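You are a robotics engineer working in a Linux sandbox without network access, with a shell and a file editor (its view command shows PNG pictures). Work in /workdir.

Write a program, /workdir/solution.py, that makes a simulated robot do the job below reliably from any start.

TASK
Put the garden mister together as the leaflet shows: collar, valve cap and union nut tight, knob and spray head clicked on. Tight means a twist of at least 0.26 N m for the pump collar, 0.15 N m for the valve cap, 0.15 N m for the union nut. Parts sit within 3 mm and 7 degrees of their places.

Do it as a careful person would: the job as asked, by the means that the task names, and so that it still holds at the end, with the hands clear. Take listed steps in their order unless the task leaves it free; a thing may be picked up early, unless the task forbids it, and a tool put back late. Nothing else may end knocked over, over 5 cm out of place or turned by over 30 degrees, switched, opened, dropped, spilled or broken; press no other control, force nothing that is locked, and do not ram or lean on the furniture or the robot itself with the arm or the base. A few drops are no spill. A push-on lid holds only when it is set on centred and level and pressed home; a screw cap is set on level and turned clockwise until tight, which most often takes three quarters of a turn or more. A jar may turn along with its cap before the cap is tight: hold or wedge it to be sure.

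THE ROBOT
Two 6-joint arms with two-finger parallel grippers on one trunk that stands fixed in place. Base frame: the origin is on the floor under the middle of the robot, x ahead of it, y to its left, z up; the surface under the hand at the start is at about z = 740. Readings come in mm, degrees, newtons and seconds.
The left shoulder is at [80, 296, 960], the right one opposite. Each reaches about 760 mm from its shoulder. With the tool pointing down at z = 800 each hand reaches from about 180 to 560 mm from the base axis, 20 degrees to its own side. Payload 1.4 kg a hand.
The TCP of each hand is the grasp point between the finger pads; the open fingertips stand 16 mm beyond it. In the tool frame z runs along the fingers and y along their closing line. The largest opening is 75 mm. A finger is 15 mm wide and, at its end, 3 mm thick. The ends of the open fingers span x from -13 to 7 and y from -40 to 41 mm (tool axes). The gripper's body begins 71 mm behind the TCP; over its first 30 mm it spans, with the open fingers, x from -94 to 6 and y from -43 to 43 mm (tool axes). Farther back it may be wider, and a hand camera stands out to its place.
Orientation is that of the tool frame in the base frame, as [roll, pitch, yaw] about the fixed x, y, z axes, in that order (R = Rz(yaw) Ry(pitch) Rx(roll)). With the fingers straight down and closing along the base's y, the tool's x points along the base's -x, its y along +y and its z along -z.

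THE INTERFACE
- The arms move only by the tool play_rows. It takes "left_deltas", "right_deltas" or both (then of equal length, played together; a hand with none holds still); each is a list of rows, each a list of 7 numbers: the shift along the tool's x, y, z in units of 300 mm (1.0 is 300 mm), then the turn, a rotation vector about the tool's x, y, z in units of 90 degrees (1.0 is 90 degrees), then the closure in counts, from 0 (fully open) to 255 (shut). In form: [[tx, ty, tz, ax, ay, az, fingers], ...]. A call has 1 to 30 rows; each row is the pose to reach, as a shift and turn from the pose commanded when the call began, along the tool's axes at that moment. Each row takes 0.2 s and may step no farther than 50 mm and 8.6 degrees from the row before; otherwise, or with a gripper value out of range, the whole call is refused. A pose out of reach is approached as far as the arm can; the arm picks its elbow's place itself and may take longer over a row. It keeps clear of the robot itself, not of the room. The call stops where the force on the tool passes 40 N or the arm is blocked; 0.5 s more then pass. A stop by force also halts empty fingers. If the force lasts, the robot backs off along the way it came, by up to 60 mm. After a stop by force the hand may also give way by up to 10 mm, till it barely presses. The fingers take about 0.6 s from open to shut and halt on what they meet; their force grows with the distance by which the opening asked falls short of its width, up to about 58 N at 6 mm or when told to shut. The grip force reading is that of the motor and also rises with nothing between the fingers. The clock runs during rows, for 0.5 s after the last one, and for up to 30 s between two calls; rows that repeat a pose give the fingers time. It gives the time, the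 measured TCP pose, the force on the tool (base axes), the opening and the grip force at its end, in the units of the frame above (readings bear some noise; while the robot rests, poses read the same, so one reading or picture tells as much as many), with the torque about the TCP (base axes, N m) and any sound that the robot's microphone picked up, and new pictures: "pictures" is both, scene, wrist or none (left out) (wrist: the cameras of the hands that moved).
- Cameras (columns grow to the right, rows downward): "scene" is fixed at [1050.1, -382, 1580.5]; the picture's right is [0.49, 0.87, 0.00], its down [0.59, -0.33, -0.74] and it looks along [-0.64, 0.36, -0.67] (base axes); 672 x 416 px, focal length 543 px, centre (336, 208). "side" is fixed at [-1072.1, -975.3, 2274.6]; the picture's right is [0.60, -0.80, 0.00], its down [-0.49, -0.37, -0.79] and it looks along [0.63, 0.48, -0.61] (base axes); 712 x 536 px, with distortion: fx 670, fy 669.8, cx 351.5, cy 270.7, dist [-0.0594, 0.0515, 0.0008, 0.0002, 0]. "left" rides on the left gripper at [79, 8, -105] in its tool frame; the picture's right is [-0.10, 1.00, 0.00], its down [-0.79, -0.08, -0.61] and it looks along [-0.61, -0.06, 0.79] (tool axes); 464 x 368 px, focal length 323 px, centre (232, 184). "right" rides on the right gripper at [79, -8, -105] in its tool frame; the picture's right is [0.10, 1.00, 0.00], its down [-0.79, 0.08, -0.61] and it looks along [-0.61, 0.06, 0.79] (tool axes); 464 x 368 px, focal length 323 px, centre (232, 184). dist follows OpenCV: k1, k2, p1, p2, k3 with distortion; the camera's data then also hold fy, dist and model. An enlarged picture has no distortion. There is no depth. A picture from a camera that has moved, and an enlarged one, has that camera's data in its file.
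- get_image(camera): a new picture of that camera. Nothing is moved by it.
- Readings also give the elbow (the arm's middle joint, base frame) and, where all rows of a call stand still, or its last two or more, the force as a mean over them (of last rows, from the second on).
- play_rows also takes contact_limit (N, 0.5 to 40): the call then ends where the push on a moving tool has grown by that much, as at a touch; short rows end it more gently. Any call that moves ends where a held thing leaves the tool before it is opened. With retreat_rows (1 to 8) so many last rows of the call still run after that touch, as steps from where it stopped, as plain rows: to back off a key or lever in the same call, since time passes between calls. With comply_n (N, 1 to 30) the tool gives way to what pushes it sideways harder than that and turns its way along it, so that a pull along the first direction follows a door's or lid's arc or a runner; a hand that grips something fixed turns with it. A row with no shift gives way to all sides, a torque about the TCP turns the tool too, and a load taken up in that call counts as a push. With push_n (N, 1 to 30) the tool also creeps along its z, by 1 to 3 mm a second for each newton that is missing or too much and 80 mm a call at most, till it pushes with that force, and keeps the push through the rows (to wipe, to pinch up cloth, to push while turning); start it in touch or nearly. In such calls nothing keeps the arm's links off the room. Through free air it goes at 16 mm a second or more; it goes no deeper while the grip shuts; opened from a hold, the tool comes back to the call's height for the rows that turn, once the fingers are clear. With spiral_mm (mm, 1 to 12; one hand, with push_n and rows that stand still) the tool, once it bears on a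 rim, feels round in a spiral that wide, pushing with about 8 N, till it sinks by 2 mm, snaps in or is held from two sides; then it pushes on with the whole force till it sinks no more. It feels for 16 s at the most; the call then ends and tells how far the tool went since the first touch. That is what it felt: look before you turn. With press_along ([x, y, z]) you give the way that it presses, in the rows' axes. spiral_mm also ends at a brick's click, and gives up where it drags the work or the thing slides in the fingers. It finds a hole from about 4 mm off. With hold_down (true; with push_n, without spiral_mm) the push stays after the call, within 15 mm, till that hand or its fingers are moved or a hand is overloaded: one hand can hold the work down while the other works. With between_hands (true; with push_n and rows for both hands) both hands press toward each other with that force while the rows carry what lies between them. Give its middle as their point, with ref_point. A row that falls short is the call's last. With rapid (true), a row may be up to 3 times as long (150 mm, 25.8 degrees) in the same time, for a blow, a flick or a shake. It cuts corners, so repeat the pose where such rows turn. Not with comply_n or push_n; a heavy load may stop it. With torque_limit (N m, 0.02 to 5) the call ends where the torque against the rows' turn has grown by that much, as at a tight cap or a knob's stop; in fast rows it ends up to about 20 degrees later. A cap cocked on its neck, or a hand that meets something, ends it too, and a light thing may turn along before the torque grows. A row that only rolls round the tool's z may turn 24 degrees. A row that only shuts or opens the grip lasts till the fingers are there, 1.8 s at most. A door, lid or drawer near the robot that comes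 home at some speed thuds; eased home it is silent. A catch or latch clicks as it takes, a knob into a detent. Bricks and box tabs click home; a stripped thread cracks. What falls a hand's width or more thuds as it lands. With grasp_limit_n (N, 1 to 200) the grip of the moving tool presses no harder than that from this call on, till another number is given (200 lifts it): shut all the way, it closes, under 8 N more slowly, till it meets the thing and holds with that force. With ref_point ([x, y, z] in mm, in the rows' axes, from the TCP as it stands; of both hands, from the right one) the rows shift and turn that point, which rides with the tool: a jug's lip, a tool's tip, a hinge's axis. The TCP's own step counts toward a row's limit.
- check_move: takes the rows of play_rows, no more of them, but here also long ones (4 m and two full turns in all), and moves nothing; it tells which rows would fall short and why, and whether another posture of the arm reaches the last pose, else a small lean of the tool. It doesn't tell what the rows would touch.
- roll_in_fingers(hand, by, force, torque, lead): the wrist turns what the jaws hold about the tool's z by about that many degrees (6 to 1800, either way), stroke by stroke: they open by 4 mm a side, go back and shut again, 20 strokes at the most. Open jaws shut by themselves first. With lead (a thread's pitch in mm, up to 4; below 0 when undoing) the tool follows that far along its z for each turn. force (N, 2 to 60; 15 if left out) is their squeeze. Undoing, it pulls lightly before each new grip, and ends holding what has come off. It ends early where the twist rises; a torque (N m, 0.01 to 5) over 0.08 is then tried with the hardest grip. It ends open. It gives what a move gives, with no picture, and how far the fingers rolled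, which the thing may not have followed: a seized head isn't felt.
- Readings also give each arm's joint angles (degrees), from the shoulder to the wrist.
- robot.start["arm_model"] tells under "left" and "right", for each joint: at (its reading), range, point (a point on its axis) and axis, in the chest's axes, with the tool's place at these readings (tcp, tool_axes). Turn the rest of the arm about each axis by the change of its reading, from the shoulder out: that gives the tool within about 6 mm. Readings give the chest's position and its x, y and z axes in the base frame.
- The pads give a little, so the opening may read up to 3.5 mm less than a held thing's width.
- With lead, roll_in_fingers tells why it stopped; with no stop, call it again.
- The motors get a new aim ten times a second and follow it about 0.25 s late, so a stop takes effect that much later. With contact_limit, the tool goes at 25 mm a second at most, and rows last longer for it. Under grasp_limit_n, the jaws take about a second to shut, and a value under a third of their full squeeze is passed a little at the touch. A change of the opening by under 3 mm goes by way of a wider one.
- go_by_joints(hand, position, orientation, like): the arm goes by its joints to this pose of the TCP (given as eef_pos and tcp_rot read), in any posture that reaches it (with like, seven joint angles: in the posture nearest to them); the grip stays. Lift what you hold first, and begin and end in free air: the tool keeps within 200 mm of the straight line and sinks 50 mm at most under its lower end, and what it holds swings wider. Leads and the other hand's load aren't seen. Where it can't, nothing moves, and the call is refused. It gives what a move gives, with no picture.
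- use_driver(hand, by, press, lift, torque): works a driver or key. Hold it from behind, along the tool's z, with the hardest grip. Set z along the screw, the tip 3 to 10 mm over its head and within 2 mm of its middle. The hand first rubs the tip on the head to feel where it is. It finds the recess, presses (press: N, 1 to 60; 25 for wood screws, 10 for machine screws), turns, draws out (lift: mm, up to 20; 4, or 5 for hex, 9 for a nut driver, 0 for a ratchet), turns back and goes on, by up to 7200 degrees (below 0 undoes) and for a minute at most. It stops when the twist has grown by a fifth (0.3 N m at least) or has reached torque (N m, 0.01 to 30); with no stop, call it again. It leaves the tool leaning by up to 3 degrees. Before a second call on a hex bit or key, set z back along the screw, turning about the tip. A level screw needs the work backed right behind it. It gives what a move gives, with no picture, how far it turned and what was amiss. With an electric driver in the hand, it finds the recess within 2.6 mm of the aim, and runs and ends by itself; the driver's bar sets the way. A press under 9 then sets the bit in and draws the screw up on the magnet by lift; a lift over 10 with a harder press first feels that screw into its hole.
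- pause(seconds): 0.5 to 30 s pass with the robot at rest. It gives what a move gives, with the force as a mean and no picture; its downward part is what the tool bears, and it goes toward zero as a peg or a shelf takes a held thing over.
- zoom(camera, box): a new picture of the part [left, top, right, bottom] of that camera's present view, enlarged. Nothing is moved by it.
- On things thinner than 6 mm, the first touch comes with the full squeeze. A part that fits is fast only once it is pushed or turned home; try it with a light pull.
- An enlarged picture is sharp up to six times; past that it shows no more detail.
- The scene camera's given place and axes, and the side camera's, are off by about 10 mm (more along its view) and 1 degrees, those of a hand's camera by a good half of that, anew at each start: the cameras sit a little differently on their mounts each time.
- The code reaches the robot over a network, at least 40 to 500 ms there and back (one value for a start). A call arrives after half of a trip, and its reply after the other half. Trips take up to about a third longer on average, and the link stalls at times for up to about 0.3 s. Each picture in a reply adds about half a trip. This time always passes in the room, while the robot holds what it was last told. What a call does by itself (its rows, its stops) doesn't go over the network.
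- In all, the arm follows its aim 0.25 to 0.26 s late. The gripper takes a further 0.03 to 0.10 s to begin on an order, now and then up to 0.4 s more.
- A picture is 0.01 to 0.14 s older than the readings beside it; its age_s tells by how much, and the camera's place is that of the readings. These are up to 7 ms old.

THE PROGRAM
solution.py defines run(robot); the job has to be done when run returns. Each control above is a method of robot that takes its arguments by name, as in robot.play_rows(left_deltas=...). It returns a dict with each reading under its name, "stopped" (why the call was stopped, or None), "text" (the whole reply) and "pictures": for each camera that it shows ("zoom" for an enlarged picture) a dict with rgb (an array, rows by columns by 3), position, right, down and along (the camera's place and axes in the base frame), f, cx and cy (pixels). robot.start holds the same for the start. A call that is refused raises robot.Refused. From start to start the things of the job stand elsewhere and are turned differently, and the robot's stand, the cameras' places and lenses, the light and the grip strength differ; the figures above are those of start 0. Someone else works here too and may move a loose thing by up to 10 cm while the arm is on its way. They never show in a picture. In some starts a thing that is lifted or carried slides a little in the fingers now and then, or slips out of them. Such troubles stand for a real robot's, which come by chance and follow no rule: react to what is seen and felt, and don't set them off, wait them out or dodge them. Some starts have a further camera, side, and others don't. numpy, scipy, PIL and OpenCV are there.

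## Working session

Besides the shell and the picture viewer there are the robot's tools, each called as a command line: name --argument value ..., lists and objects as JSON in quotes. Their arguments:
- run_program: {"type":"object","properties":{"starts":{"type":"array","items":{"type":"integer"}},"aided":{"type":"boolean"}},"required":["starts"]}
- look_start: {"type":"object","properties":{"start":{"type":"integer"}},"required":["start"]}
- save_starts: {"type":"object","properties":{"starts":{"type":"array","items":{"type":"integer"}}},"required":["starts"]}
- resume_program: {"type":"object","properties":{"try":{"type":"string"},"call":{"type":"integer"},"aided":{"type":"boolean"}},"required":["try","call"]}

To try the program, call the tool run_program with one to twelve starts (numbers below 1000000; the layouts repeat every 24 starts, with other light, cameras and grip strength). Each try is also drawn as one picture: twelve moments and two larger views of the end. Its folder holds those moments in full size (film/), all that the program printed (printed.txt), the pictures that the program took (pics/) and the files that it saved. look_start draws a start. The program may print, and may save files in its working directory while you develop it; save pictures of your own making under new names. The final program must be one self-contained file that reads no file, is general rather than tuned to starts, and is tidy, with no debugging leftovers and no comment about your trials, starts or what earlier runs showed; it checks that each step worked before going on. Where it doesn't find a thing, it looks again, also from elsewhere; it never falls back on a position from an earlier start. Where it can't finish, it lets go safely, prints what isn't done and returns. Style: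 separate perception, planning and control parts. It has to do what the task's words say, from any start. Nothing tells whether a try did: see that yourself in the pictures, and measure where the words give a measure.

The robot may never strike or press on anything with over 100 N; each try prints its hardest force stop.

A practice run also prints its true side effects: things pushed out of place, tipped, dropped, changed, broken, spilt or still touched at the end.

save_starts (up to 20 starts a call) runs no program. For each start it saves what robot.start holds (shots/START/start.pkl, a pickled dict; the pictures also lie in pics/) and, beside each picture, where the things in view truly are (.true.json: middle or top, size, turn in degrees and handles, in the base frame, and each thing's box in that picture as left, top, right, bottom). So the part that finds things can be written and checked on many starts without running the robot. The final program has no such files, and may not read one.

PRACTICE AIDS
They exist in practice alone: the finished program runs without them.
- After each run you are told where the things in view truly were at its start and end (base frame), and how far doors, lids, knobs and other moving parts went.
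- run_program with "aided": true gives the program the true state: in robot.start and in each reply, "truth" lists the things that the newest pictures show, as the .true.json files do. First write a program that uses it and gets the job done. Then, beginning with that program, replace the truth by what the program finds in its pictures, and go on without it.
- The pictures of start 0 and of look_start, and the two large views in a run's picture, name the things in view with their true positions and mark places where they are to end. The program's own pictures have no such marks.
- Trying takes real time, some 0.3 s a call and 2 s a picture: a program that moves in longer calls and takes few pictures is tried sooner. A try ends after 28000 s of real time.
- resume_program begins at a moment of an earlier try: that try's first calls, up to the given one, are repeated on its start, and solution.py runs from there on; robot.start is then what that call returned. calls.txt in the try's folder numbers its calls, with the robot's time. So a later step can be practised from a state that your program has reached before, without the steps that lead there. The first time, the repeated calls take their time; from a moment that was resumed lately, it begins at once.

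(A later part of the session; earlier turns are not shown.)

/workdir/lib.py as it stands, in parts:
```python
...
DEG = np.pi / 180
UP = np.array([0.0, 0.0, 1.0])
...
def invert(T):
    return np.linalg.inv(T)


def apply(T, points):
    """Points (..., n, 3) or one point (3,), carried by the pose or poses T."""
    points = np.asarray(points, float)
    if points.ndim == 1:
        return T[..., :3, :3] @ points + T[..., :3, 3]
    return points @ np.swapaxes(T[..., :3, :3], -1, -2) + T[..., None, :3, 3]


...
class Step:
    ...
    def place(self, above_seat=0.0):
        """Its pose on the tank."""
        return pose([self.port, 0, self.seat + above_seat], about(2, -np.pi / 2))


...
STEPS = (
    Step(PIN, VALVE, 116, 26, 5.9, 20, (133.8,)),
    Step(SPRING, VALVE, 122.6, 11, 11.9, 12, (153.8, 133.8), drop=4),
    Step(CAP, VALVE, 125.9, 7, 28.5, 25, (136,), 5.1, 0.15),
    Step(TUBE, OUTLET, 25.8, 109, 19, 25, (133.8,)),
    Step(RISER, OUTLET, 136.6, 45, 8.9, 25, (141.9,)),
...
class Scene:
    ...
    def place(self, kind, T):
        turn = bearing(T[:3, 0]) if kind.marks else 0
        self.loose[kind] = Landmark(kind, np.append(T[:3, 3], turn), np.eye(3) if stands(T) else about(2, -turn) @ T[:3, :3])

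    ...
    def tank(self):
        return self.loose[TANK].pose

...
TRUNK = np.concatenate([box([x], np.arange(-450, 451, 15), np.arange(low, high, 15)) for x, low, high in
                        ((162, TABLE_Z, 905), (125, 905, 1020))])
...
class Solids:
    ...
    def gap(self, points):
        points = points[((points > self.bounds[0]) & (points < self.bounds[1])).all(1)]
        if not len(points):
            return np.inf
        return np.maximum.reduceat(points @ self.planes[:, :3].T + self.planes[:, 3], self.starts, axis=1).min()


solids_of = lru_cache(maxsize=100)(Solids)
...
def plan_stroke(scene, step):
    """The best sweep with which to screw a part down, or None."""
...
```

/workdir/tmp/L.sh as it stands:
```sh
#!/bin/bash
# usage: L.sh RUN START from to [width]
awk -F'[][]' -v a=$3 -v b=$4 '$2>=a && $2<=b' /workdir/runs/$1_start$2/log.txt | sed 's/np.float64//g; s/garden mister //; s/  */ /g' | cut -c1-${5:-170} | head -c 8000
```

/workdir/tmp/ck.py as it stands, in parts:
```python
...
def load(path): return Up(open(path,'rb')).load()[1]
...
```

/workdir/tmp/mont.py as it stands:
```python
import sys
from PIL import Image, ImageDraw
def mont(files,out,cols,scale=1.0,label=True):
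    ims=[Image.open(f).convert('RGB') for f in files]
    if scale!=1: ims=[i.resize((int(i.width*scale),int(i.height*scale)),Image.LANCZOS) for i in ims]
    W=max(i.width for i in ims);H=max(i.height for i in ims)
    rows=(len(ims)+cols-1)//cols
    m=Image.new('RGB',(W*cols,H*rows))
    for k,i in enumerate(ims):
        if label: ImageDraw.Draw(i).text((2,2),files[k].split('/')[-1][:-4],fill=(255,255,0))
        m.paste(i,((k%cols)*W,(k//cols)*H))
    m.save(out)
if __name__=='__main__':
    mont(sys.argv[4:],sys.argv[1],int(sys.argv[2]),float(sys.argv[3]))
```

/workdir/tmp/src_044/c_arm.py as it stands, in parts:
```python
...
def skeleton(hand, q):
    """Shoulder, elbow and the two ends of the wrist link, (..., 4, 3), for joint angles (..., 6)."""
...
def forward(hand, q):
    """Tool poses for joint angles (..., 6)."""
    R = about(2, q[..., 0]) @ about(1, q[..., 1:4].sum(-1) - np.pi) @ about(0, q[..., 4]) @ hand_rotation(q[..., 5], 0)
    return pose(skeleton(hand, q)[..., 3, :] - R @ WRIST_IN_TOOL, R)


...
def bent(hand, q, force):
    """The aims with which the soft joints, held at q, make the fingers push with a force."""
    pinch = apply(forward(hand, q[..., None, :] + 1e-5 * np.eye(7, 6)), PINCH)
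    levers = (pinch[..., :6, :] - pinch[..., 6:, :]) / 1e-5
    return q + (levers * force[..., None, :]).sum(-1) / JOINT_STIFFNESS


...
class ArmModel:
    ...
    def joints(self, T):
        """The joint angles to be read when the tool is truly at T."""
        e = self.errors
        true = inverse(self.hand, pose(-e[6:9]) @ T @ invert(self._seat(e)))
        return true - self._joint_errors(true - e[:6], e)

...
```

View /workdir/tmp/v.png

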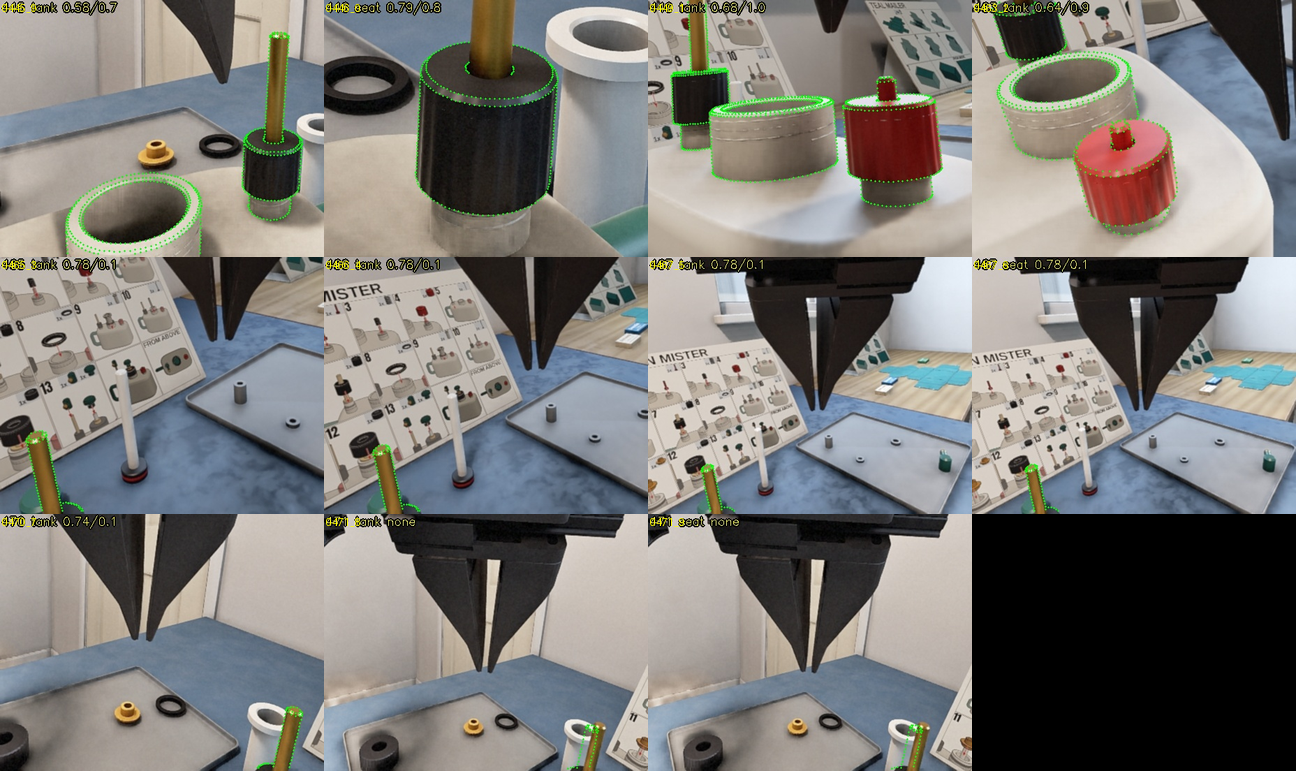

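```bash
cd /workdir && tmp/L.sh 044 46 1063 1121 190 | head -50; cd runs/044_start46/ov; rm -f /workdir/tmp/v.png; python3 /workdir/tmp/mont.py /workdir/tmp/v.png 4 0.7 $(ls | awk -F_ '$1>=1086 && $1<=1121' | tail -16)
```

```text
[1063] inspect right spray head [ 551.8 -239.4 771.7] 0.45/0.9 REJECT
[1063] hint spray head 0.71 [ 551.8 -239.4 756.9] tilt 180 -> None
[1063] SEARCH ['spray head'] missing [] 6 calls 7s true ()
[1063] ===== spray head ('right', 30, 0, -1.4, True) at [ 553.2 -236.5 755. ] tilt 0 true () 2s
[1066] inspect right spray head [ 553.2 -236.5 740.1] 0.69/1.0 [-2.1 -1.9 3.2]
[1068] inspect right spray head [ 551. -238.5 743.3] 0.69/1.0 [-0.4 -1. 0.4]
[1074] grip right 20.7 {'grasp_limit_n': 40} 37.4 [ 0.1 -0.1 4.3]
[1076] load spray head 0.64/0.8 0.70/0.8 [-0.7 0.4 -0. ] [-1.8 -3.8 -0.5] w 20.9 true ()
[1078] WATCH spray head ['right', 'left'] None
[1079] load spray head 0.20/0.9 0.45/0.9 [-0. -0. -0.] [-0. 0. -0.] w 22.1 true ()
[1081] align None right 0.08/0.3 0.42/0.8 MISS left 0.46/0.7 0.53/0.6 [ 3.6 -6.7 2.1 -0.2 0.2 1.7] [ 1.9 -12.9 3. 0.2 -0.3 2.4] [-3.4 -1.6 -1.8 -5.3 13.4 8.3]
[1081] align None right 0.08/0.3 0.40/0.9 MISS left 0.46/0.7 0.54/0.6 [ 3.7 -6.6 2.1 -0.2 0.2 1.9] [ 2. -12.9 3. 0.2 -0.2 2.4] [-3. -2.6 -1.8 -7.1 12.9 14.9]
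[1081] align None right 0.08/0.3 0.46/0.9 MISS left 0.46/0.7 0.53/0.6 [ 3.7 -6.6 1.8 -0.2 0.2 1.2] [ 1.8 -12.9 3.1 0.2 -0.3 2.5] [-3.4 -1.3 -1.6 -3.5 13.9 3. ]
[1081] align None right 0.08/0.3 0.28/0.9 MISS left 0.46/0.7 0.40/0.6 [ 2.3 -3.1 -0.3 0.1 0. -0.2] [ 1.7 -12.8 3.2 0.1 -0.2 2.6] [ 1.8 1.4 -1.1 -2.7 4.5 -7.2]
[1081] align None right 0.08/0.3 0.48/0.9 MISS left 0.46/0.7 0.52/0.6 [ 2.6 -5.4 2.9 0. 0.1 0.8] [ 2.8 -13.3 2.6 0.1 -0.2 2.5] [-4. -0.4 -1.9 -1.2 14.7 -3.9]
[1087] align 958.8 right 0.09/0.1 0.27/0.8 MISS left 0.44/0.5 0.56/0.6 [ 3.6 -6.5 2.4 0. 0.3 2.2] [ 3.9 -13.4 2.3 0.1 -0.3 2.7] [-5.3 -0.5 -2.8 -1.3 15. -3.8]
[1087] align 958.8 right 0.20/0.2 0.35/0.9 MISS left 0.48/0.4 0.61/0.6 [ 6.1 -7.5 1.9 0. 0.3 2.3] [ 6.4 -14.3 1. 0.5 -0.4 2.7] [-5.7 -0.2 -4.4 -1.4 14.7 0.6]
[1092] align 958.8 right 0.11/0.1 0.25/0.9 MISS left 0.44/0.5 0.54/0.7 [ 3.4 -5.8 2.1 0.1 0.4 3. ] [ 4.3 -13.4 2.2 0.2 -0.4 2.6] [-5.5 -0.6 -2.7 -1.5 15.1 -3.8]
[1092] align 958.8 right 0.12/0.2 0.36/0.9 MISS left 0.48/0.4 0.69/0.7 [ 7. -7.2 1.4 0.1 0.4 3. ] [ 6.7 -14.1 0.9 0.5 -0.5 2.6] [-5.9 -0.6 -5.1 -3. 15.2 0.2]
[1096] align 958.8 right 0.09/0.1 0.21/0.9 MISS left 0.46/0.5 0.60/0.6 [ 3.3 -5.3 2.1 0.1 0.4 3.6] [ 4.5 -13.4 2.1 0.2 -0.4 2.5] [-5.5 -0.6 -2.7 -1.4 15.2 -3.7]
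[1096] align 958.8 right 0.12/0.1 0.34/0.9 MISS left 0.49/0.5 0.64/0.6 [ 6.2 -6.4 1.6 0.2 0.4 3.7] [ 6.9 -14. 0.9 0.5 -0.4 2.6] [-6.2 -0.5 -4.8 -1.9 15.1 0.7]
[1097] !! stopped in row 2 (right hand): the held thing left the tool; the commanded pose is now the measured one []
[1097] TROUBLE the right arm was stopped ()
[1103] inspect left tank [ 408.3 -102.9 740. ] 0.15/0.4 REJECT
[1104] inspect left tank [ 408.3 -102.9 740. ] 0.29/0.3 REJECT
[1105] inspect left tank [ 408.3 -102.9 740. ] 0.35/0.3 REJECT
[1108] inspect right tank [ 408.3 -102.9 740. ] 0.14/0.5 REJECT
[1109] inspect right tank [ 408.3 -102.9 740. ] 0.39/0.6 [-16.9 11.4 0.6]
[1110] inspect right tank [391.3 -91.5 740.6] 0.46/0.6 [-0.6 0.4 0.2]
[1111] inspect right tank [391.9 -90.9 740. ] 0.46/0.6 [-0.9 0.2 0.4]
[1112] SEAT spray head 0.09/0.9 None true () () 
[1115] inspect left tank [392. -90.9 740. ] 0.47/0.7 [ 0. -1.2 0.8]
[1116] SEAT spray head 0.18/1.0 None true () () 
[1119] inspect right tank [392.7 -90.9 740. ] 0.63/0.2 [-2.9 0.5 -0.1]
[1120] SEAT spray head 0.06/1.0 None true () () 
```

View /workdir/tmp/v.png

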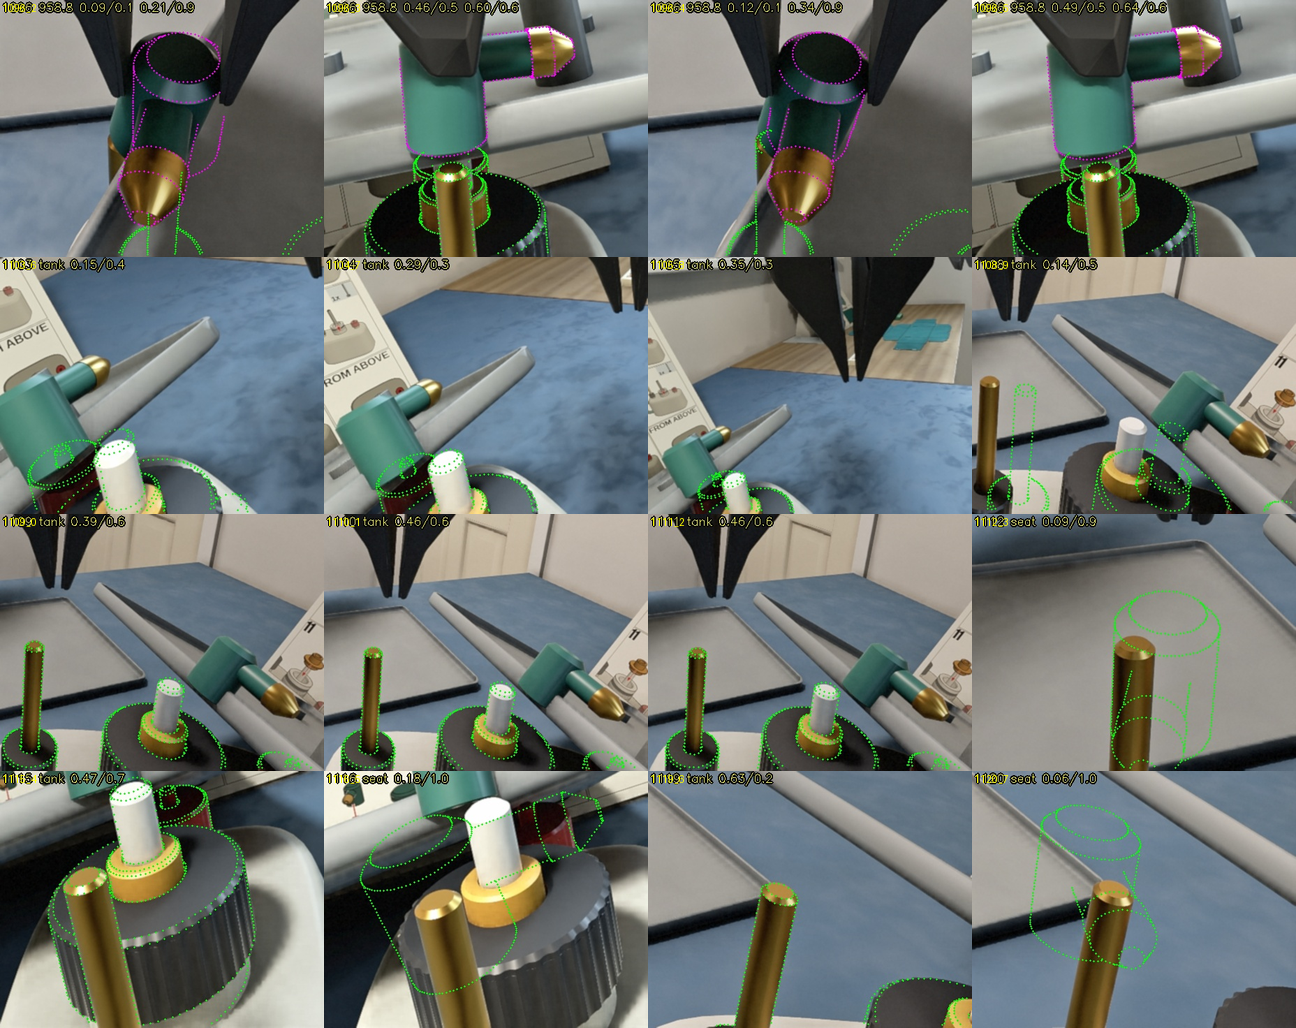

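```bash
cd /workdir && tmp/L.sh 044 46 1036 1062 150 | grep -v inspect; cd runs/044_start46/ov; rm -f /workdir/tmp/v.png; python3 /workdir/tmp/mont.py /workdir/tmp/v.png 4 0.7 $(ls | awk -F_ '$1>=1038 && $1<=1049' | tail -2) $(ls | awk -F_ '$1>=1057 && $1<=1058' | head -2) $(ls | awk -F_ '$1>=1066 && $1<=1079' | head -4)
```

```text
[1047] grip right 20.7 {'grasp_limit_n': 40} 37.0 [-2.2 0.1 0.5]
[1050] load spray head 0.65/0.8 0.71/0.8 [ 0.6 0.1 -0.8] [-1.8 -1.5 -0. ] w 20.7 true ()
[1051] !! stopped in row 14 (right hand): the held thing left the tool; the commanded pose is now the measured one ['heard: thud']
[1051] TROUBLE the right arm was stopped on its way ()
[1061] hint spray head 0.75 [ 553.8 -235.4 756.9] tilt 0 -> ((0.71), array([ 551.2, -238.3, 758.8]), 0)
```

View /workdir/tmp/v.png

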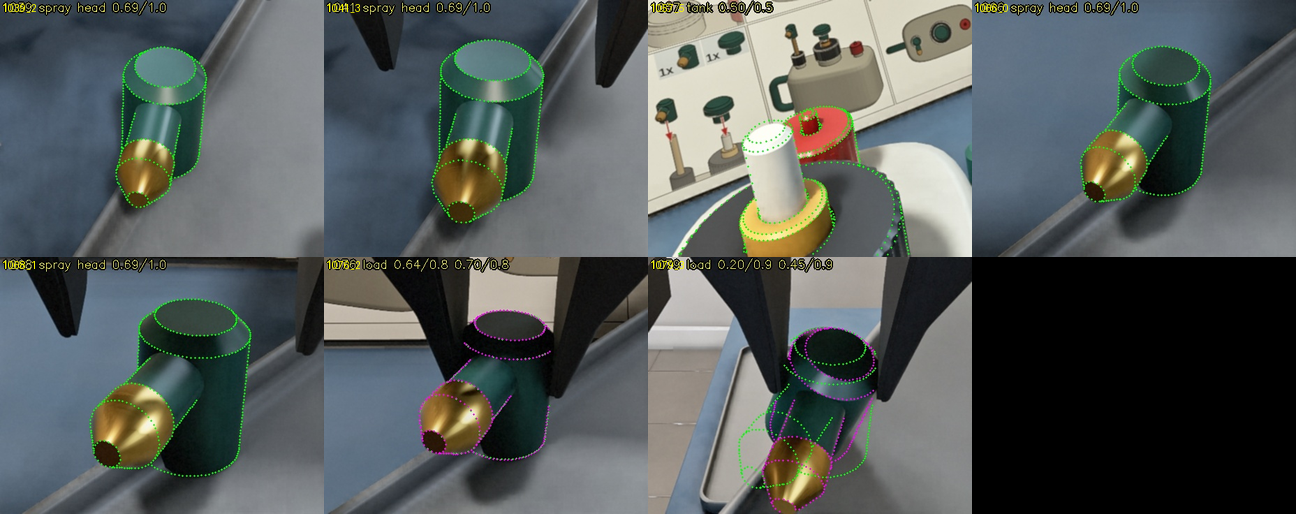

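```bash
cd /workdir && for s in 40 41 43 45 36 39; do echo "== $s"; grep -E "=====|TROUBLE|SEARCH|PUTDOWN|!!|SEAT|HOLD" runs/044_start$s/log.txt | grep -v "changed by as much" | grep -B2 -A2 TROUBLE | cut -c1-175 | sed 's/true ()//; s/ () *$//'; done
```

```text
== 40
[388] SEAT riser pipe 0.82/0.1 None 
[392] SEARCH ['riser pipe'] missing [] 4 calls 10s 
[392] TROUBLE the riser pipe does not sit in its place
[392] ===== riser pipe ('left', 30, 0, -1.0, True) at [511.   37.9 905.5] tilt 0  0s
[430] SEAT riser pipe 0.75/1.0 [-0.6  1.3 -0.4] 
--
[670] SEAT neck seal 0.35/0.6 None 
[674] SEAT neck seal 0.66/1.0 [-2.1  1.7  2.2] 
[674] TROUBLE the neck seal does not sit in its place
[674] ===== neck seal ('left', 20, 0, -0.9, True) at [438.1  26.9 885. ] tilt 5  7s
[713] SEAT neck seal 0.55/1.0 [-0.4  0.4  0. ] 
--
[1027] ===== spray head ('right', 45, 0, -2.9, True) at [ 580.4 -359.7  758.6] tilt 0  4s
[1042]   !! None ['left hand out of reach, approached as far as the arm can: row 19 (row 19: the arm would meet the other arm; short by 25.0 mm and 5.0 degrees)']
[1043] TROUBLE the left arm was stopped on its way
[1079]   !! None ['heard: snap']
[1082] ===== pump knob ('left', 25, 0, -0.8, True) at [382.6 578.1 754.8] tilt 0  1s
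== 41
[92] ===== valve spring ('right', 45, 0, -2.2, True) at [ 531.6 -349.4  753.6] tilt 0  1s
[192]   !! None ['right hand out of reach, approached as far as the arm can: row 3 (row 3: the arm would meet the other arm; short by 4.0 mm and 0.0 degrees)']
[192] TROUBLE the watching arm is in the way
[244] SEAT valve spring 0.62/0.5 [ 0.  -0.1 -2.6] 
[244] ===== valve cap ('right', 40, 0, -1.4, True) at [ 573.9 -427.9  754.6] tilt 0  0s
--
[1292] SEAT pump collar 0.77/0.8 [ 0.  -0.1  0.2] 
[1292] ===== spray head ('right', 40, 0, -1.8, False) at [ 603.8 -100.6  754.8] tilt 0  8s
[1296] TROUBLE the spray head is not where it was
[1302] SEARCH ['spray head'] missing [] 5 calls 3s 
[1302] ===== spray head ('right', 50, 0, -4.3, False) at [523.6 -93.6 755.1] tilt 0  14s
== 43
[460] SEAT riser pipe 0.87/1.0 [-0.5  0.5 -0.4] 
[460] ===== union nut ('left', 25, 0, -0.8, True) at [ 236.8 -108.9  752.5] tilt 0  2s
[466] TROUBLE the union nut is not where it was
[485] SEARCH ['union nut'] missing [] 18 calls 21s 
[485] ===== union nut ('left', 25, 0, -0.8, True) at [279.4 -32.  752.4] tilt 0  2s
--
[802] ===== pump collar ('left', 15, 0, -0.7, True) at [308.7 396.2 758.7] tilt 0  2s
[833] SEAT pump collar 0.74/0.8 [ 0.5 -0.4  7.1] 
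[845] TROUBLE the hand finds no hold on the tank
[854] SEAT pump collar 0.72/0.6 [-0.4  0.2  8.2] 
[861] HOLD left P-0.6 w 0.0 [-0.5 -0.5 14.9] ()
== 45
[871] SEAT pump collar 0.74/0.7 [0.1 1.3 7.4] 
[878] HOLD left H0 w 17.6 [-0.3  0.8  1.3] ()
[909] TROUBLE the tank does not show where it was
[918] SEAT pump collar 0.61/0.4 [-0.7  0.2  6.2] 
[925] HOLD left H0 w 17.5 [-0.5 -0.3  0.7] ()
[982] TROUBLE the tank does not show where it was
[991] SEAT pump collar 0.69/0.3 [-1.2 -1.4  4. ] 
[997] HOLD left H0 w 17.5 [0.3 1.3 3.1] ()
[1029] TROUBLE the tank does not show where it was
[1038] SEAT pump collar 0.68/0.3 [-1.5 -1.6  2.8] 
[1045] HOLD left H0 w 17.5 [ 1.7 -0.1 -0.3] ()
--
[1115] ===== spray head ('right', 40, 0, -1.5, True) at [339.7 -57.1 755.1] tilt 0  1s
[1128]   !! stopped in row 17 (right hand): the held thing left the tool; the commanded pose is now the measured one ['heard: thud']
[1128] TROUBLE the right arm was stopped on its way
[1157] SEARCH ['spray head'] missing [] 22 calls 31s 
[1157] ===== spray head ('left', 66, 0, -3.9, True) at [385.6 217.6 758.1] tilt 91  2s
== 36
[663] ===== neck seal ('left', 45, 0, -3.2, True) at [511.7 404.3 748.2] tilt 0  5s
[677]   !! stopped in row 23 (left hand): the held thing left the tool; the commanded pose is now the measured one []
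[677] TROUBLE the left arm was stopped on its way
[687] SEAT neck seal 0.57/1.0 [-3.4 -5.   2.4] 
[692] SEAT neck seal 0.57/1.0 [-3.1 -4.9  2. ] 
[696] SEAT neck seal 0.62/1.0 [-4.  -6.9  2. ] 
[700] SEAT neck seal 0.51/1.0 [-3.3 -4.2  1.7] 
[700] TROUBLE the neck seal does not sit in its place
[700] ===== neck seal ('right', 43, 0, -1.7, True) at [581.3 -36.1 884.4] tilt 12  6s
[827] SEAT neck seal 0.48/0.9 [-0.5  1.9  0.1] 
--
[841] PUTDOWN left [600. 360. 744.] tilt 0
[851] ===== pump barrel ('left', 70, 0, -3.7, True) at [598.6 359.  793.5] tilt 0  1s
[1015] TROUBLE the pump barrel does not go in
[1051] SEAT pump barrel 0.81/0.2 [ 0.9  1.3 -0.1] 
[1051] ===== pump plunger ('right', 50, 0, -1.7, True) at [398.   30.7 807.5] tilt 0  0s
== 39
```

```bash
cd /workdir && tmp/L.sh 044 43 833 846 150; echo; tmp/L.sh 044 45 878 912 130 | head -24; echo; tmp/L.sh 044 40 372 392 130; echo; tmp/L.sh 044 36 851 1051 110 | grep -E "feel|WATCH|TROUBLE|load"; cd runs/044_start45/ov; rm -f /workdir/tmp/v.png; python3 /workdir/tmp/mont.py /workdir/tmp/v.png 4 0.7 $(ls | awk -F_ '$1>=878 && $1<=909' | tail -6) $(cd ../../044_start40/ov; ls $PWD/* | awk -F/ '{split($NF,a,"_"); if (a[1]>=374 && a[1]<=388) print}' | head -6)
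```

```text
[833] SEAT pump collar 0.74/0.8 [ 0.5 -0.4 7.1] true () () 
[836] inspect left tank [420. 77.5 740. ] 0.67/0.9 [ 0.5 -0.4 0.1]
[845] press left 15.0 False [ 0.7 -1. 3.6] [343.1 107.7 871.6]
[845] TROUBLE the hand finds no hold on the tank ()

[878] grip left 17.6 {'grasp_limit_n': 45.0} 45.6 [-0.3 0.8 1.3]
[878] HOLD left H0 w 17.6 [-0.3 0.8 1.3] () ()
[880] inspect right tank [502.3 -31.6 740. ] 0.48/0.7 REJECT
[881] inspect right tank [502.3 -31.6 740. ] 0.51/0.7 REJECT
[882] inspect right tank [502.3 -31.6 740. ] 0.59/0.9 [ 1.2 -1. 2. ]
[883] inspect right tank [503.5 -32.7 742. ] 0.52/0.7 REJECT
[888] grip right 57.8 {'grasp_limit_n': 45.0} 43.4 [2.5 0.8 0.2]
[889] twist 0.06 yaw 115 F [-0.1 -0.3 -0.3] [ 1.2 0.4 -1.9]
[890] twist 0.10 yaw 100 F [ 1.2 -0.4 0.4] [ 1.2 0.2 -4. ]
[890] turned 80 to go 835 [0.01, 0.04] idle 0.08 pin [-2.2 1. -0.5]
[894] inspect right tank [503.6 -33.7 740. ] 0.47/0.8 REJECT
[895] inspect right tank [503.6 -33.7 740. ] 0.43/0.9 [-1.9 -3.1 -0.1]
[896] inspect right tank [501.7 -36.8 739.9] 0.50/0.8 REJECT
[897] inspect right tank [503.6 -33.7 740. ] 0.52/0.9 [-2.4 -2.3 1.6]
[898] inspect right tank [501.2 -36.1 741.6] 0.51/0.8 REJECT
[901] grip right 57.8 {'grasp_limit_n': 45.0} 43.4 [1.8 0.3 2.6]
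[902] twist 0.06 yaw 116 F [1.6 2.6 0.1] [ 0.9 0.1 -0.7]
[903] twist 0.05 yaw 101 F [-0.9 0. 0.6] [ 1.7 1.4 -2.6]
[903] turned 79 to go 756 [-0.01, -0.02] idle 0.06 pin [-0.9 -1.7 0.5]
[907] inspect right tank [501.6 -37.9 740. ] 0.47/0.8 REJECT
[908] inspect right tank [501.6 -37.9 740. ] 0.48/0.9 REJECT
[909] inspect right tank [501.6 -37.9 740. ] 0.34/0.9 REJECT
[909] TROUBLE the tank does not show where it was ()

[373] feel sink 137 short 0.2 doubt 0.27 F [-1.3 -0.2 1.1] M [0.0, -0.01, 0.01] w 8.2 g 23.2
[374] feel sink 136 short 1.5 doubt 0.26 F [-0.4 0.1 1. ] M [-0.09, 0.06, -0.02] w 8.2 g 22.8
[377] inspect right tank [431.8 28.2 740. ] 0.60/0.3 REJECT
[378] inspect right tank [431.8 28.2 740. ] 0.62/0.3 REJECT
[379] inspect right tank [431.8 28.2 740. ] 0.67/0.3 REJECT
[379] SEAT riser pipe 0.67/0.3 None true () () 
[381] inspect left tank [431.8 28.2 740. ] None REJECT
[382] inspect left tank [431.8 28.2 740. ] 0.83/0.1 REJECT
[383] inspect left tank [431.8 28.2 740. ] 0.85/0.1 REJECT
[383] SEAT riser pipe 0.85/0.1 None true () () 
[386] inspect right tank [431.8 28.2 740. ] 0.83/0.1 REJECT
[387] inspect right tank [431.8 28.2 740. ] 0.83/0.1 REJECT
[388] inspect right tank [431.8 28.2 740. ] 0.82/0.1 REJECT
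[388] SEAT riser pipe 0.82/0.1 None true () () 
[392] inspect left riser pipe [525.4 26.9 858. ] 0.49/0.7 [-14.4 11. 10.8]
[392] hint riser pipe 0.49 [525.4 26.9 894.7] tilt 0 -> ((0.49), array([511.3, 38.1, 905.5]), 1)
[392] SEARCH ['riser pipe'] missing [] 4 calls 10s true ()
[392] TROUBLE the riser pipe does not sit in its place ()
[392] ===== riser pipe ('left', 30, 0, -1.0, True) at [511. 37.9 905.5] tilt 0 true () 0s

[864] load pump barrel 0.70/0.6 0.69/0.6 [-0.5 -0.1 0. ] [ 0.1 0.6 -0.3] w 50.0 true ()
[866] WATCH pump barrel ['left', 'right'] None
[867] load pump barrel 0.71/0.7 0.72/0.7 [-0.2 -0. 2.3] [-0.3 0.8 0.8] w 49.3 true ()
[886] WATCH pump barrel ['left', 'right'] 1.94
[905] feel sink 142 short 4.3 doubt 0.36 F [-0.1 -0.6 2.4] M [0.06, 0.09, 0.0] w 49.3 g 25.9
[920] feel sink 142 short 3.4 doubt 0.79 F [-1.4 -0.2 1.3] M [0.06, 0.07, 0.02] w 49.3 g 25.3
[930] WATCH pump barrel ['left', 'right'] 0.84
[938] feel sink 142 short 3.2 doubt 0.33 F [-0.4 0.2 1.7] M [0.04, 0.0, 0.0] w 49.3 g 25.3
[947] feel sink 142 short 3.6 doubt 0.82 F [ 0.3 -0.6 1.2] M [0.08, 0.03, 0.0] w 49.3 g 25.1
[956] feel sink 142 short 3.3 doubt 1.01 F [-0.1 0.4 -0.1] M [0.04, 0.0, 0.01] w 49.3 g 25.8
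[965] feel sink 142 short 3.9 doubt 0.50 F [ 0.2 -0.3 -0.1] M [0.0, 0.02, 0.02] w 49.3 g 25.9
[979] feel sink 142 short 4.8 doubt 0.89 F [-0.8 1.1 2.4] M [0.04, 0.07, 0.0] w 49.3 g 25.5
[988] feel sink 142 short 6.1 doubt 1.04 F [-0.5 -0.5 0.8] M [0.0, 0.05, 0.03] w 49.3 g 25.9
[1014] feel sink 142 short 4.5 doubt 1.10 F [0. 0.3 1.2] M [0.04, 0.01, -0.04] w 49.0 g 25.4
[1015] TROUBLE the pump barrel does not go in ()
[1021] load pump barrel 0.74/0.7 0.76/0.7 [ 2.6 -0.1 0.8] [ 0.1 3.2 -0.4] w 49.0 true ()
[1023] WATCH pump barrel ['left', 'right'] None
[1024] load pump barrel 0.74/0.7 0.74/0.7 [ 0.1 0.1 -0.3] [-0. -0.1 0. ] w 49.0 true ()
[1035] WATCH pump barrel ['left', 'right'] 1.77
[1045] feel sink 142 short 1.2 doubt 0.37 F [ 0.8 -0.4 0.9] M [0.0, 0.0, 0.02] w 49.0 g 25.5
[1046] feel sink 54 short 2.1 doubt 0.37 F [-2.2 1.7 2.3] M [0.0, 0.03, -0.06] w 49.0 g 25.2
```

View /workdir/tmp/v.png

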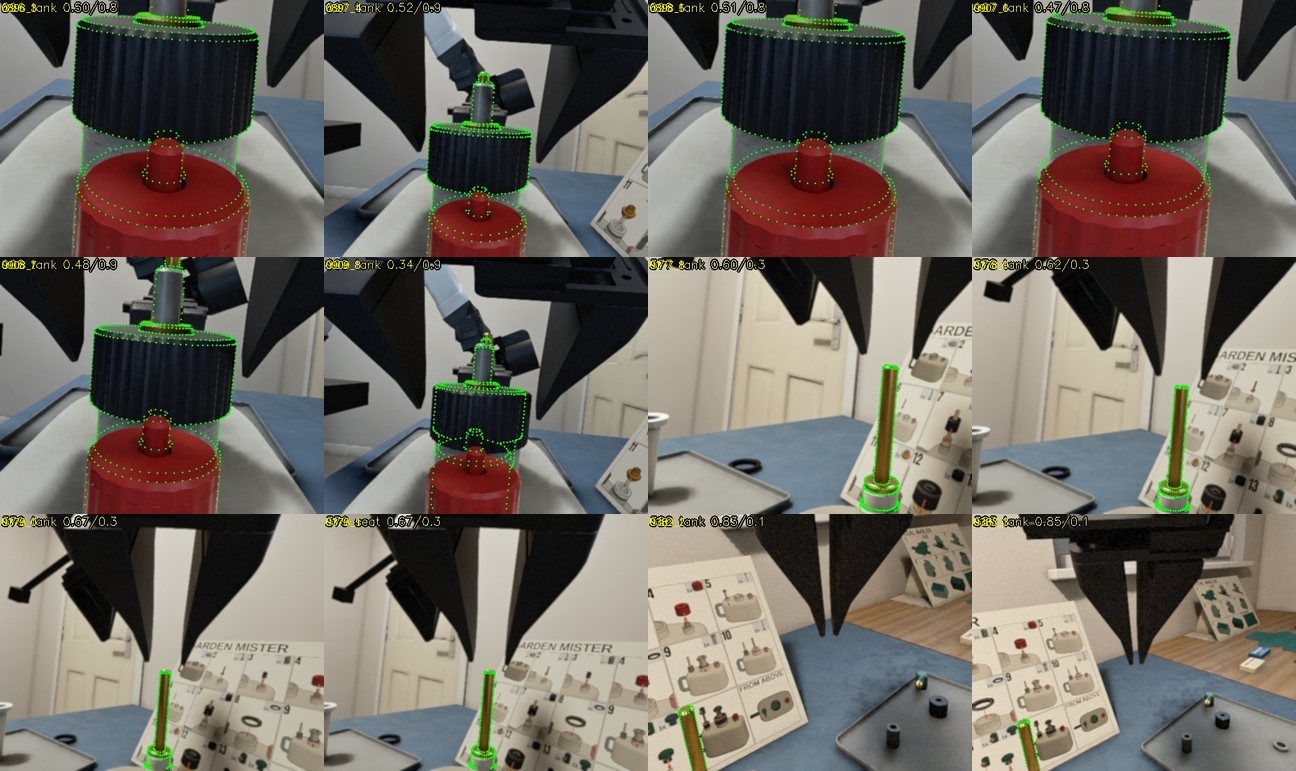

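```bash
cd /workdir && sed -n 1,144p src/c_arm.py | sed -n '1,100p'; cd tmp; cat > t63.py <<'E'
from t45 import *
for d,ck,step in (('044_start42','pipe',STEPS[5]),('044_start43','bush',STEPS[10])):
    S=load(f'/workdir/runs/{d}/ck_{ck}.pkl').scene; S.loose.pop(step.kind,None); S.fitted[step.kind]=step.place(step.rest)
    s=plan_stroke(S,step); h=s.holding; arm=S.arms[h.hand]; T=S.tank@h.tool; q=arm.joints(T)
    print(d,h.hand,h.grips,h.score,s.score,T[:3,3],T[:3,2],q/DEG)
    for F in (0,15,30):
        b=bent(h.hand,q,-F*UP); U=forward(h.hand,b); print(F,U[:3,3],solids_of(h.hand,0).gap(apply(invert(U),TRUNK)),skeleton(h.hand,b).round().tolist(), apply(U,solids_of(h.hand,0).corners).min(0))
E
OMP_NUM_THREADS=1 python3 t63.py; grep -h "robot's body" /workdir/runs/0[34]*/log.txt | cut -c1-200 | sort | uniq -c | head
```

```text
# ======================================================================================
# Model of the arms and hands
# ======================================================================================

SHOULDER_OFFSET, UPPER_ARM, FOREARM, WRIST_LINK = 20.0, 264.0, 252.24, 74.0
ELBOW_STRAIGHT = 13.8 * DEG
WRIST_IN_TOOL = np.array([-44.02, 0.0, -166.25])
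JOINT_LOW = np.array([-100, -70, 35, -86, -75, -114]) * DEG
JOINT_HIGH = np.array([100, 112, 168, 86, 75, 114]) * DEG
STRETCH = np.array([0, 0, 9, 0, 0, 0]) * DEG  # a straighter elbow upsets the force reading, so it is kept for far parts
JOINT_STIFFNESS = np.array([250, 300, 230, 12, 11, 9]) * 1e3  # N mm / rad
FULL_OPENING = 75.0
PINCH = np.array([1.0, 0.0, 14.0])  # the point of the tool that the axis of a held part runs through

# Edges of a finger that its own camera sees against the background, as (x, distance from the pad, z).
FINGER_EDGES = ([(6.5, 2.72, 16), (6.5, 6.8, -7.5)], [(6.5, 0, 16), (-3.5, 0, 16), (-19, 0, 1.1)])
# Convex pieces of a finger, in the same terms.
FINGER_PIECES = (
    [(7, 0, 16.3), (7, 3, 16.3), (-4, 0, 16.3), (-4, 3, 16.3), (7, 0, -8), (7, 7.3, -8), (-29, 0, -8), (-29, 7.3, -8)],
    [(7, 0, -8), (7, 7.3, -8), (-29, 0, -8), (-29, 7.3, -8), (7, 0, -46), (7, 26, -46), (-50, 0, -23),
     (-50, 15, -23), (-50, 0, -46), (-50, 26, -46)],
    [(-50, 0, -23), (-50, 15, -23), (-94, 0, -33), (-94, 20, -33), (-50, 0, -46), (-50, 26, -46), (-94, 0, -46),
     (-94, 26, -46)],
    box((-94, 7), (0, 26), (-46, -62)),
)
# Boxes of the rest of the hand: rails, motor and wrist, camera stalk.
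HAND_BOXES = (((-94, 7), (-46, 46), (-92, -60)), ((-94, -10), (-34, 34), (-250, -92)), ((-10, 80), (-14, 14), (-128, -112)))
CAMERA_HOUSING = box((-16, 16), (-16, 16), (-32, 1))


def other(hand):
    return HANDS[hand == HANDS[0]]


def outward(hand):
    """The sign of y on that hand's side."""
    return 1.0 if hand == "left" else -1.0


def arm_base(hand):
    return np.array([60.0, 300.0 * outward(hand), 960.0])


def skeleton(hand, q):
    """Shoulder, elbow and the two ends of the wrist link, (..., 4, 3), for joint angles (..., 6)."""
    upper = q[..., 1]
    fore, link = upper + q[..., 2] - ELBOW_STRAIGHT, q[..., 1:4].sum(-1)
    angles = np.stack([np.full_like(upper, np.pi / 2), upper, fore, link], -1)[..., None]
    directions = np.sin(angles) * heading(q[..., :1]) + np.cos(angles) * UP
    return arm_base(hand) + np.cumsum(directions * [[SHOULDER_OFFSET], [UPPER_ARM], [FOREARM], [WRIST_LINK]], -2)


def forward(hand, q):
    """Tool poses for joint angles (..., 6)."""
    R = about(2, q[..., 0]) @ about(1, q[..., 1:4].sum(-1) - np.pi) @ about(0, q[..., 4]) @ hand_rotation(q[..., 5], 0)
    return pose(skeleton(hand, q)[..., 3, :] - R @ WRIST_IN_TOOL, R)


def inverse(hand, T):
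    """Joint angles for tool poses. Out of reach, the elbow comes out straight."""
    wrist = apply(T, WRIST_IN_TOOL) - arm_base(hand)
    swing = bearing(wrist)
    R = about(2, -swing) @ T[..., :3, :3]
    pitch = np.arctan2(R[..., 0, 2], -R[..., 2, 2])
    q5 = np.arcsin(np.clip(R[..., 1, 2], -1, 1))
    rest = about(0, -q5) @ about(1, pitch) @ R
    q6 = np.arctan2(-rest[..., 1, 0], -rest[..., 0, 0])
    out = np.hypot(wrist[..., 0], wrist[..., 1]) - SHOULDER_OFFSET - WRIST_LINK * np.sin(pitch)
    up = wrist[..., 2] + WRIST_LINK * np.cos(pitch)
    bend = np.arccos(np.clip((out ** 2 + up ** 2 - UPPER_ARM ** 2 - FOREARM ** 2) / (2 * UPPER_ARM * FOREARM), -1, 1))
    upper = np.arctan2(up, out) + np.arctan2(FOREARM * np.sin(bend), UPPER_ARM + FOREARM * np.cos(bend))
    q2, q3 = np.pi / 2 - upper, bend + ELBOW_STRAIGHT
    return np.stack([swing, q2, q3, wrap(np.pi - q2 - q3 - pitch), q5, q6], -1)


def bent(hand, q, force):
    """The aims with which the soft joints, held at q, make the fingers push with a force."""
    pinch = apply(forward(hand, q[..., None, :] + 1e-5 * np.eye(7, 6)), PINCH)
    levers = (pinch[..., :6, :] - pinch[..., 6:, :]) / 1e-5
    return q + (levers * force[..., None, :]).sum(-1) / JOINT_STIFFNESS


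def nominal_mount(hand):
    """The hand camera (right, down, along) in the tool frame."""
    s = outward(hand)
    axes = np.array([[-0.098 * s, 0.9952, 0], [-0.7871, -0.0774 * s, -0.612], [-0.6091, -0.06 * s, 0.7908]]).T
    return pose([79.4, 8 * s, -105], Rotation.from_matrix(axes).as_matrix())


def finger_points(points, side, opening):
    points = np.array(points, float)
    points[:, 1] = side * (points[:, 1] + opening / 2)
    return points


def hand_pieces(hand, opening):
    """Corner points of the convex pieces of a hand, in the tool frame, fingers first."""
    pieces = [finger_points(p, side, opening) for p in FINGER_PIECES for side in (-1, 1)]
    return pieces + [box(*ranges) for ranges in HAND_BOXES] + [apply(nominal_mount(hand), CAMERA_HOUSING)]

044_start42 left False -0.6 -1.921440005851741 [324.  122.8 872.2] [ 0.6 -0.6 -0.5] [-27.6 -12.2 163.5 -30.9 -18.1  -9.5]
0 [318.4 114.5 876.4] 13.836947537503988 [[78.0, 291.0, 960.0], [28.0, 317.0, 1218.0], [179.0, 238.0, 1032.0], [236.0, 208.0, 995.0]] [150.7  89.9 835.2]
15 [274.8 143.5 826.2] -6.8836837262674155 [[78.0, 291.0, 960.0], [32.0, 315.0, 1219.0], [176.0, 239.0, 1027.0], [222.0, 215.0, 973.0]] [141.  101.8 809.6]
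30 [221.4 177.6 791.3] -11.08283158279687 [[78.0, 291.0, 960.0], [35.0, 313.0, 1220.0], [173.0, 241.0, 1021.0], [204.0, 225.0, 956.0]] [106.7 119.2 773.4]
044_start43 left False -0.6 -5.7972684022079575 [341.2 111.3 872.2] [ 0.5 -0.7 -0.5] [-24.6  -7.4 158.8 -31.6 -25.8 -16. ]
0 [338.  105.4 885. ] 35.0620605322394 [[78.0, 292.0, 960.0], [47.0, 306.0, 1222.0], [202.0, 235.0, 1035.0], [260.0, 208.0, 999.0]] [180.1  81.8 837.7]
15 [296.3 132.2 834.5] 17.271652710884098 [[78.0, 292.0, 960.0], [51.0, 304.0, 1222.0], [199.0, 236.0, 1029.0], [246.0, 215.0, 977.0]] [168.6  95.2 818.3]
30 [244.4 163.8 798.1] -14.955455763752326 [[78.0, 292.0, 960.0], [55.0, 302.0, 1223.0], [196.0, 238.0, 1024.0], [228.0, 223.0, 959.0]] [139.  111.2 780.4]
      1 [457]   !! None ["left hand out of reach, approached as far as the arm can: row 4 (row 4: the arm would meet the robot's body; short by 14.0 mm and 3.0 degrees)"]
```

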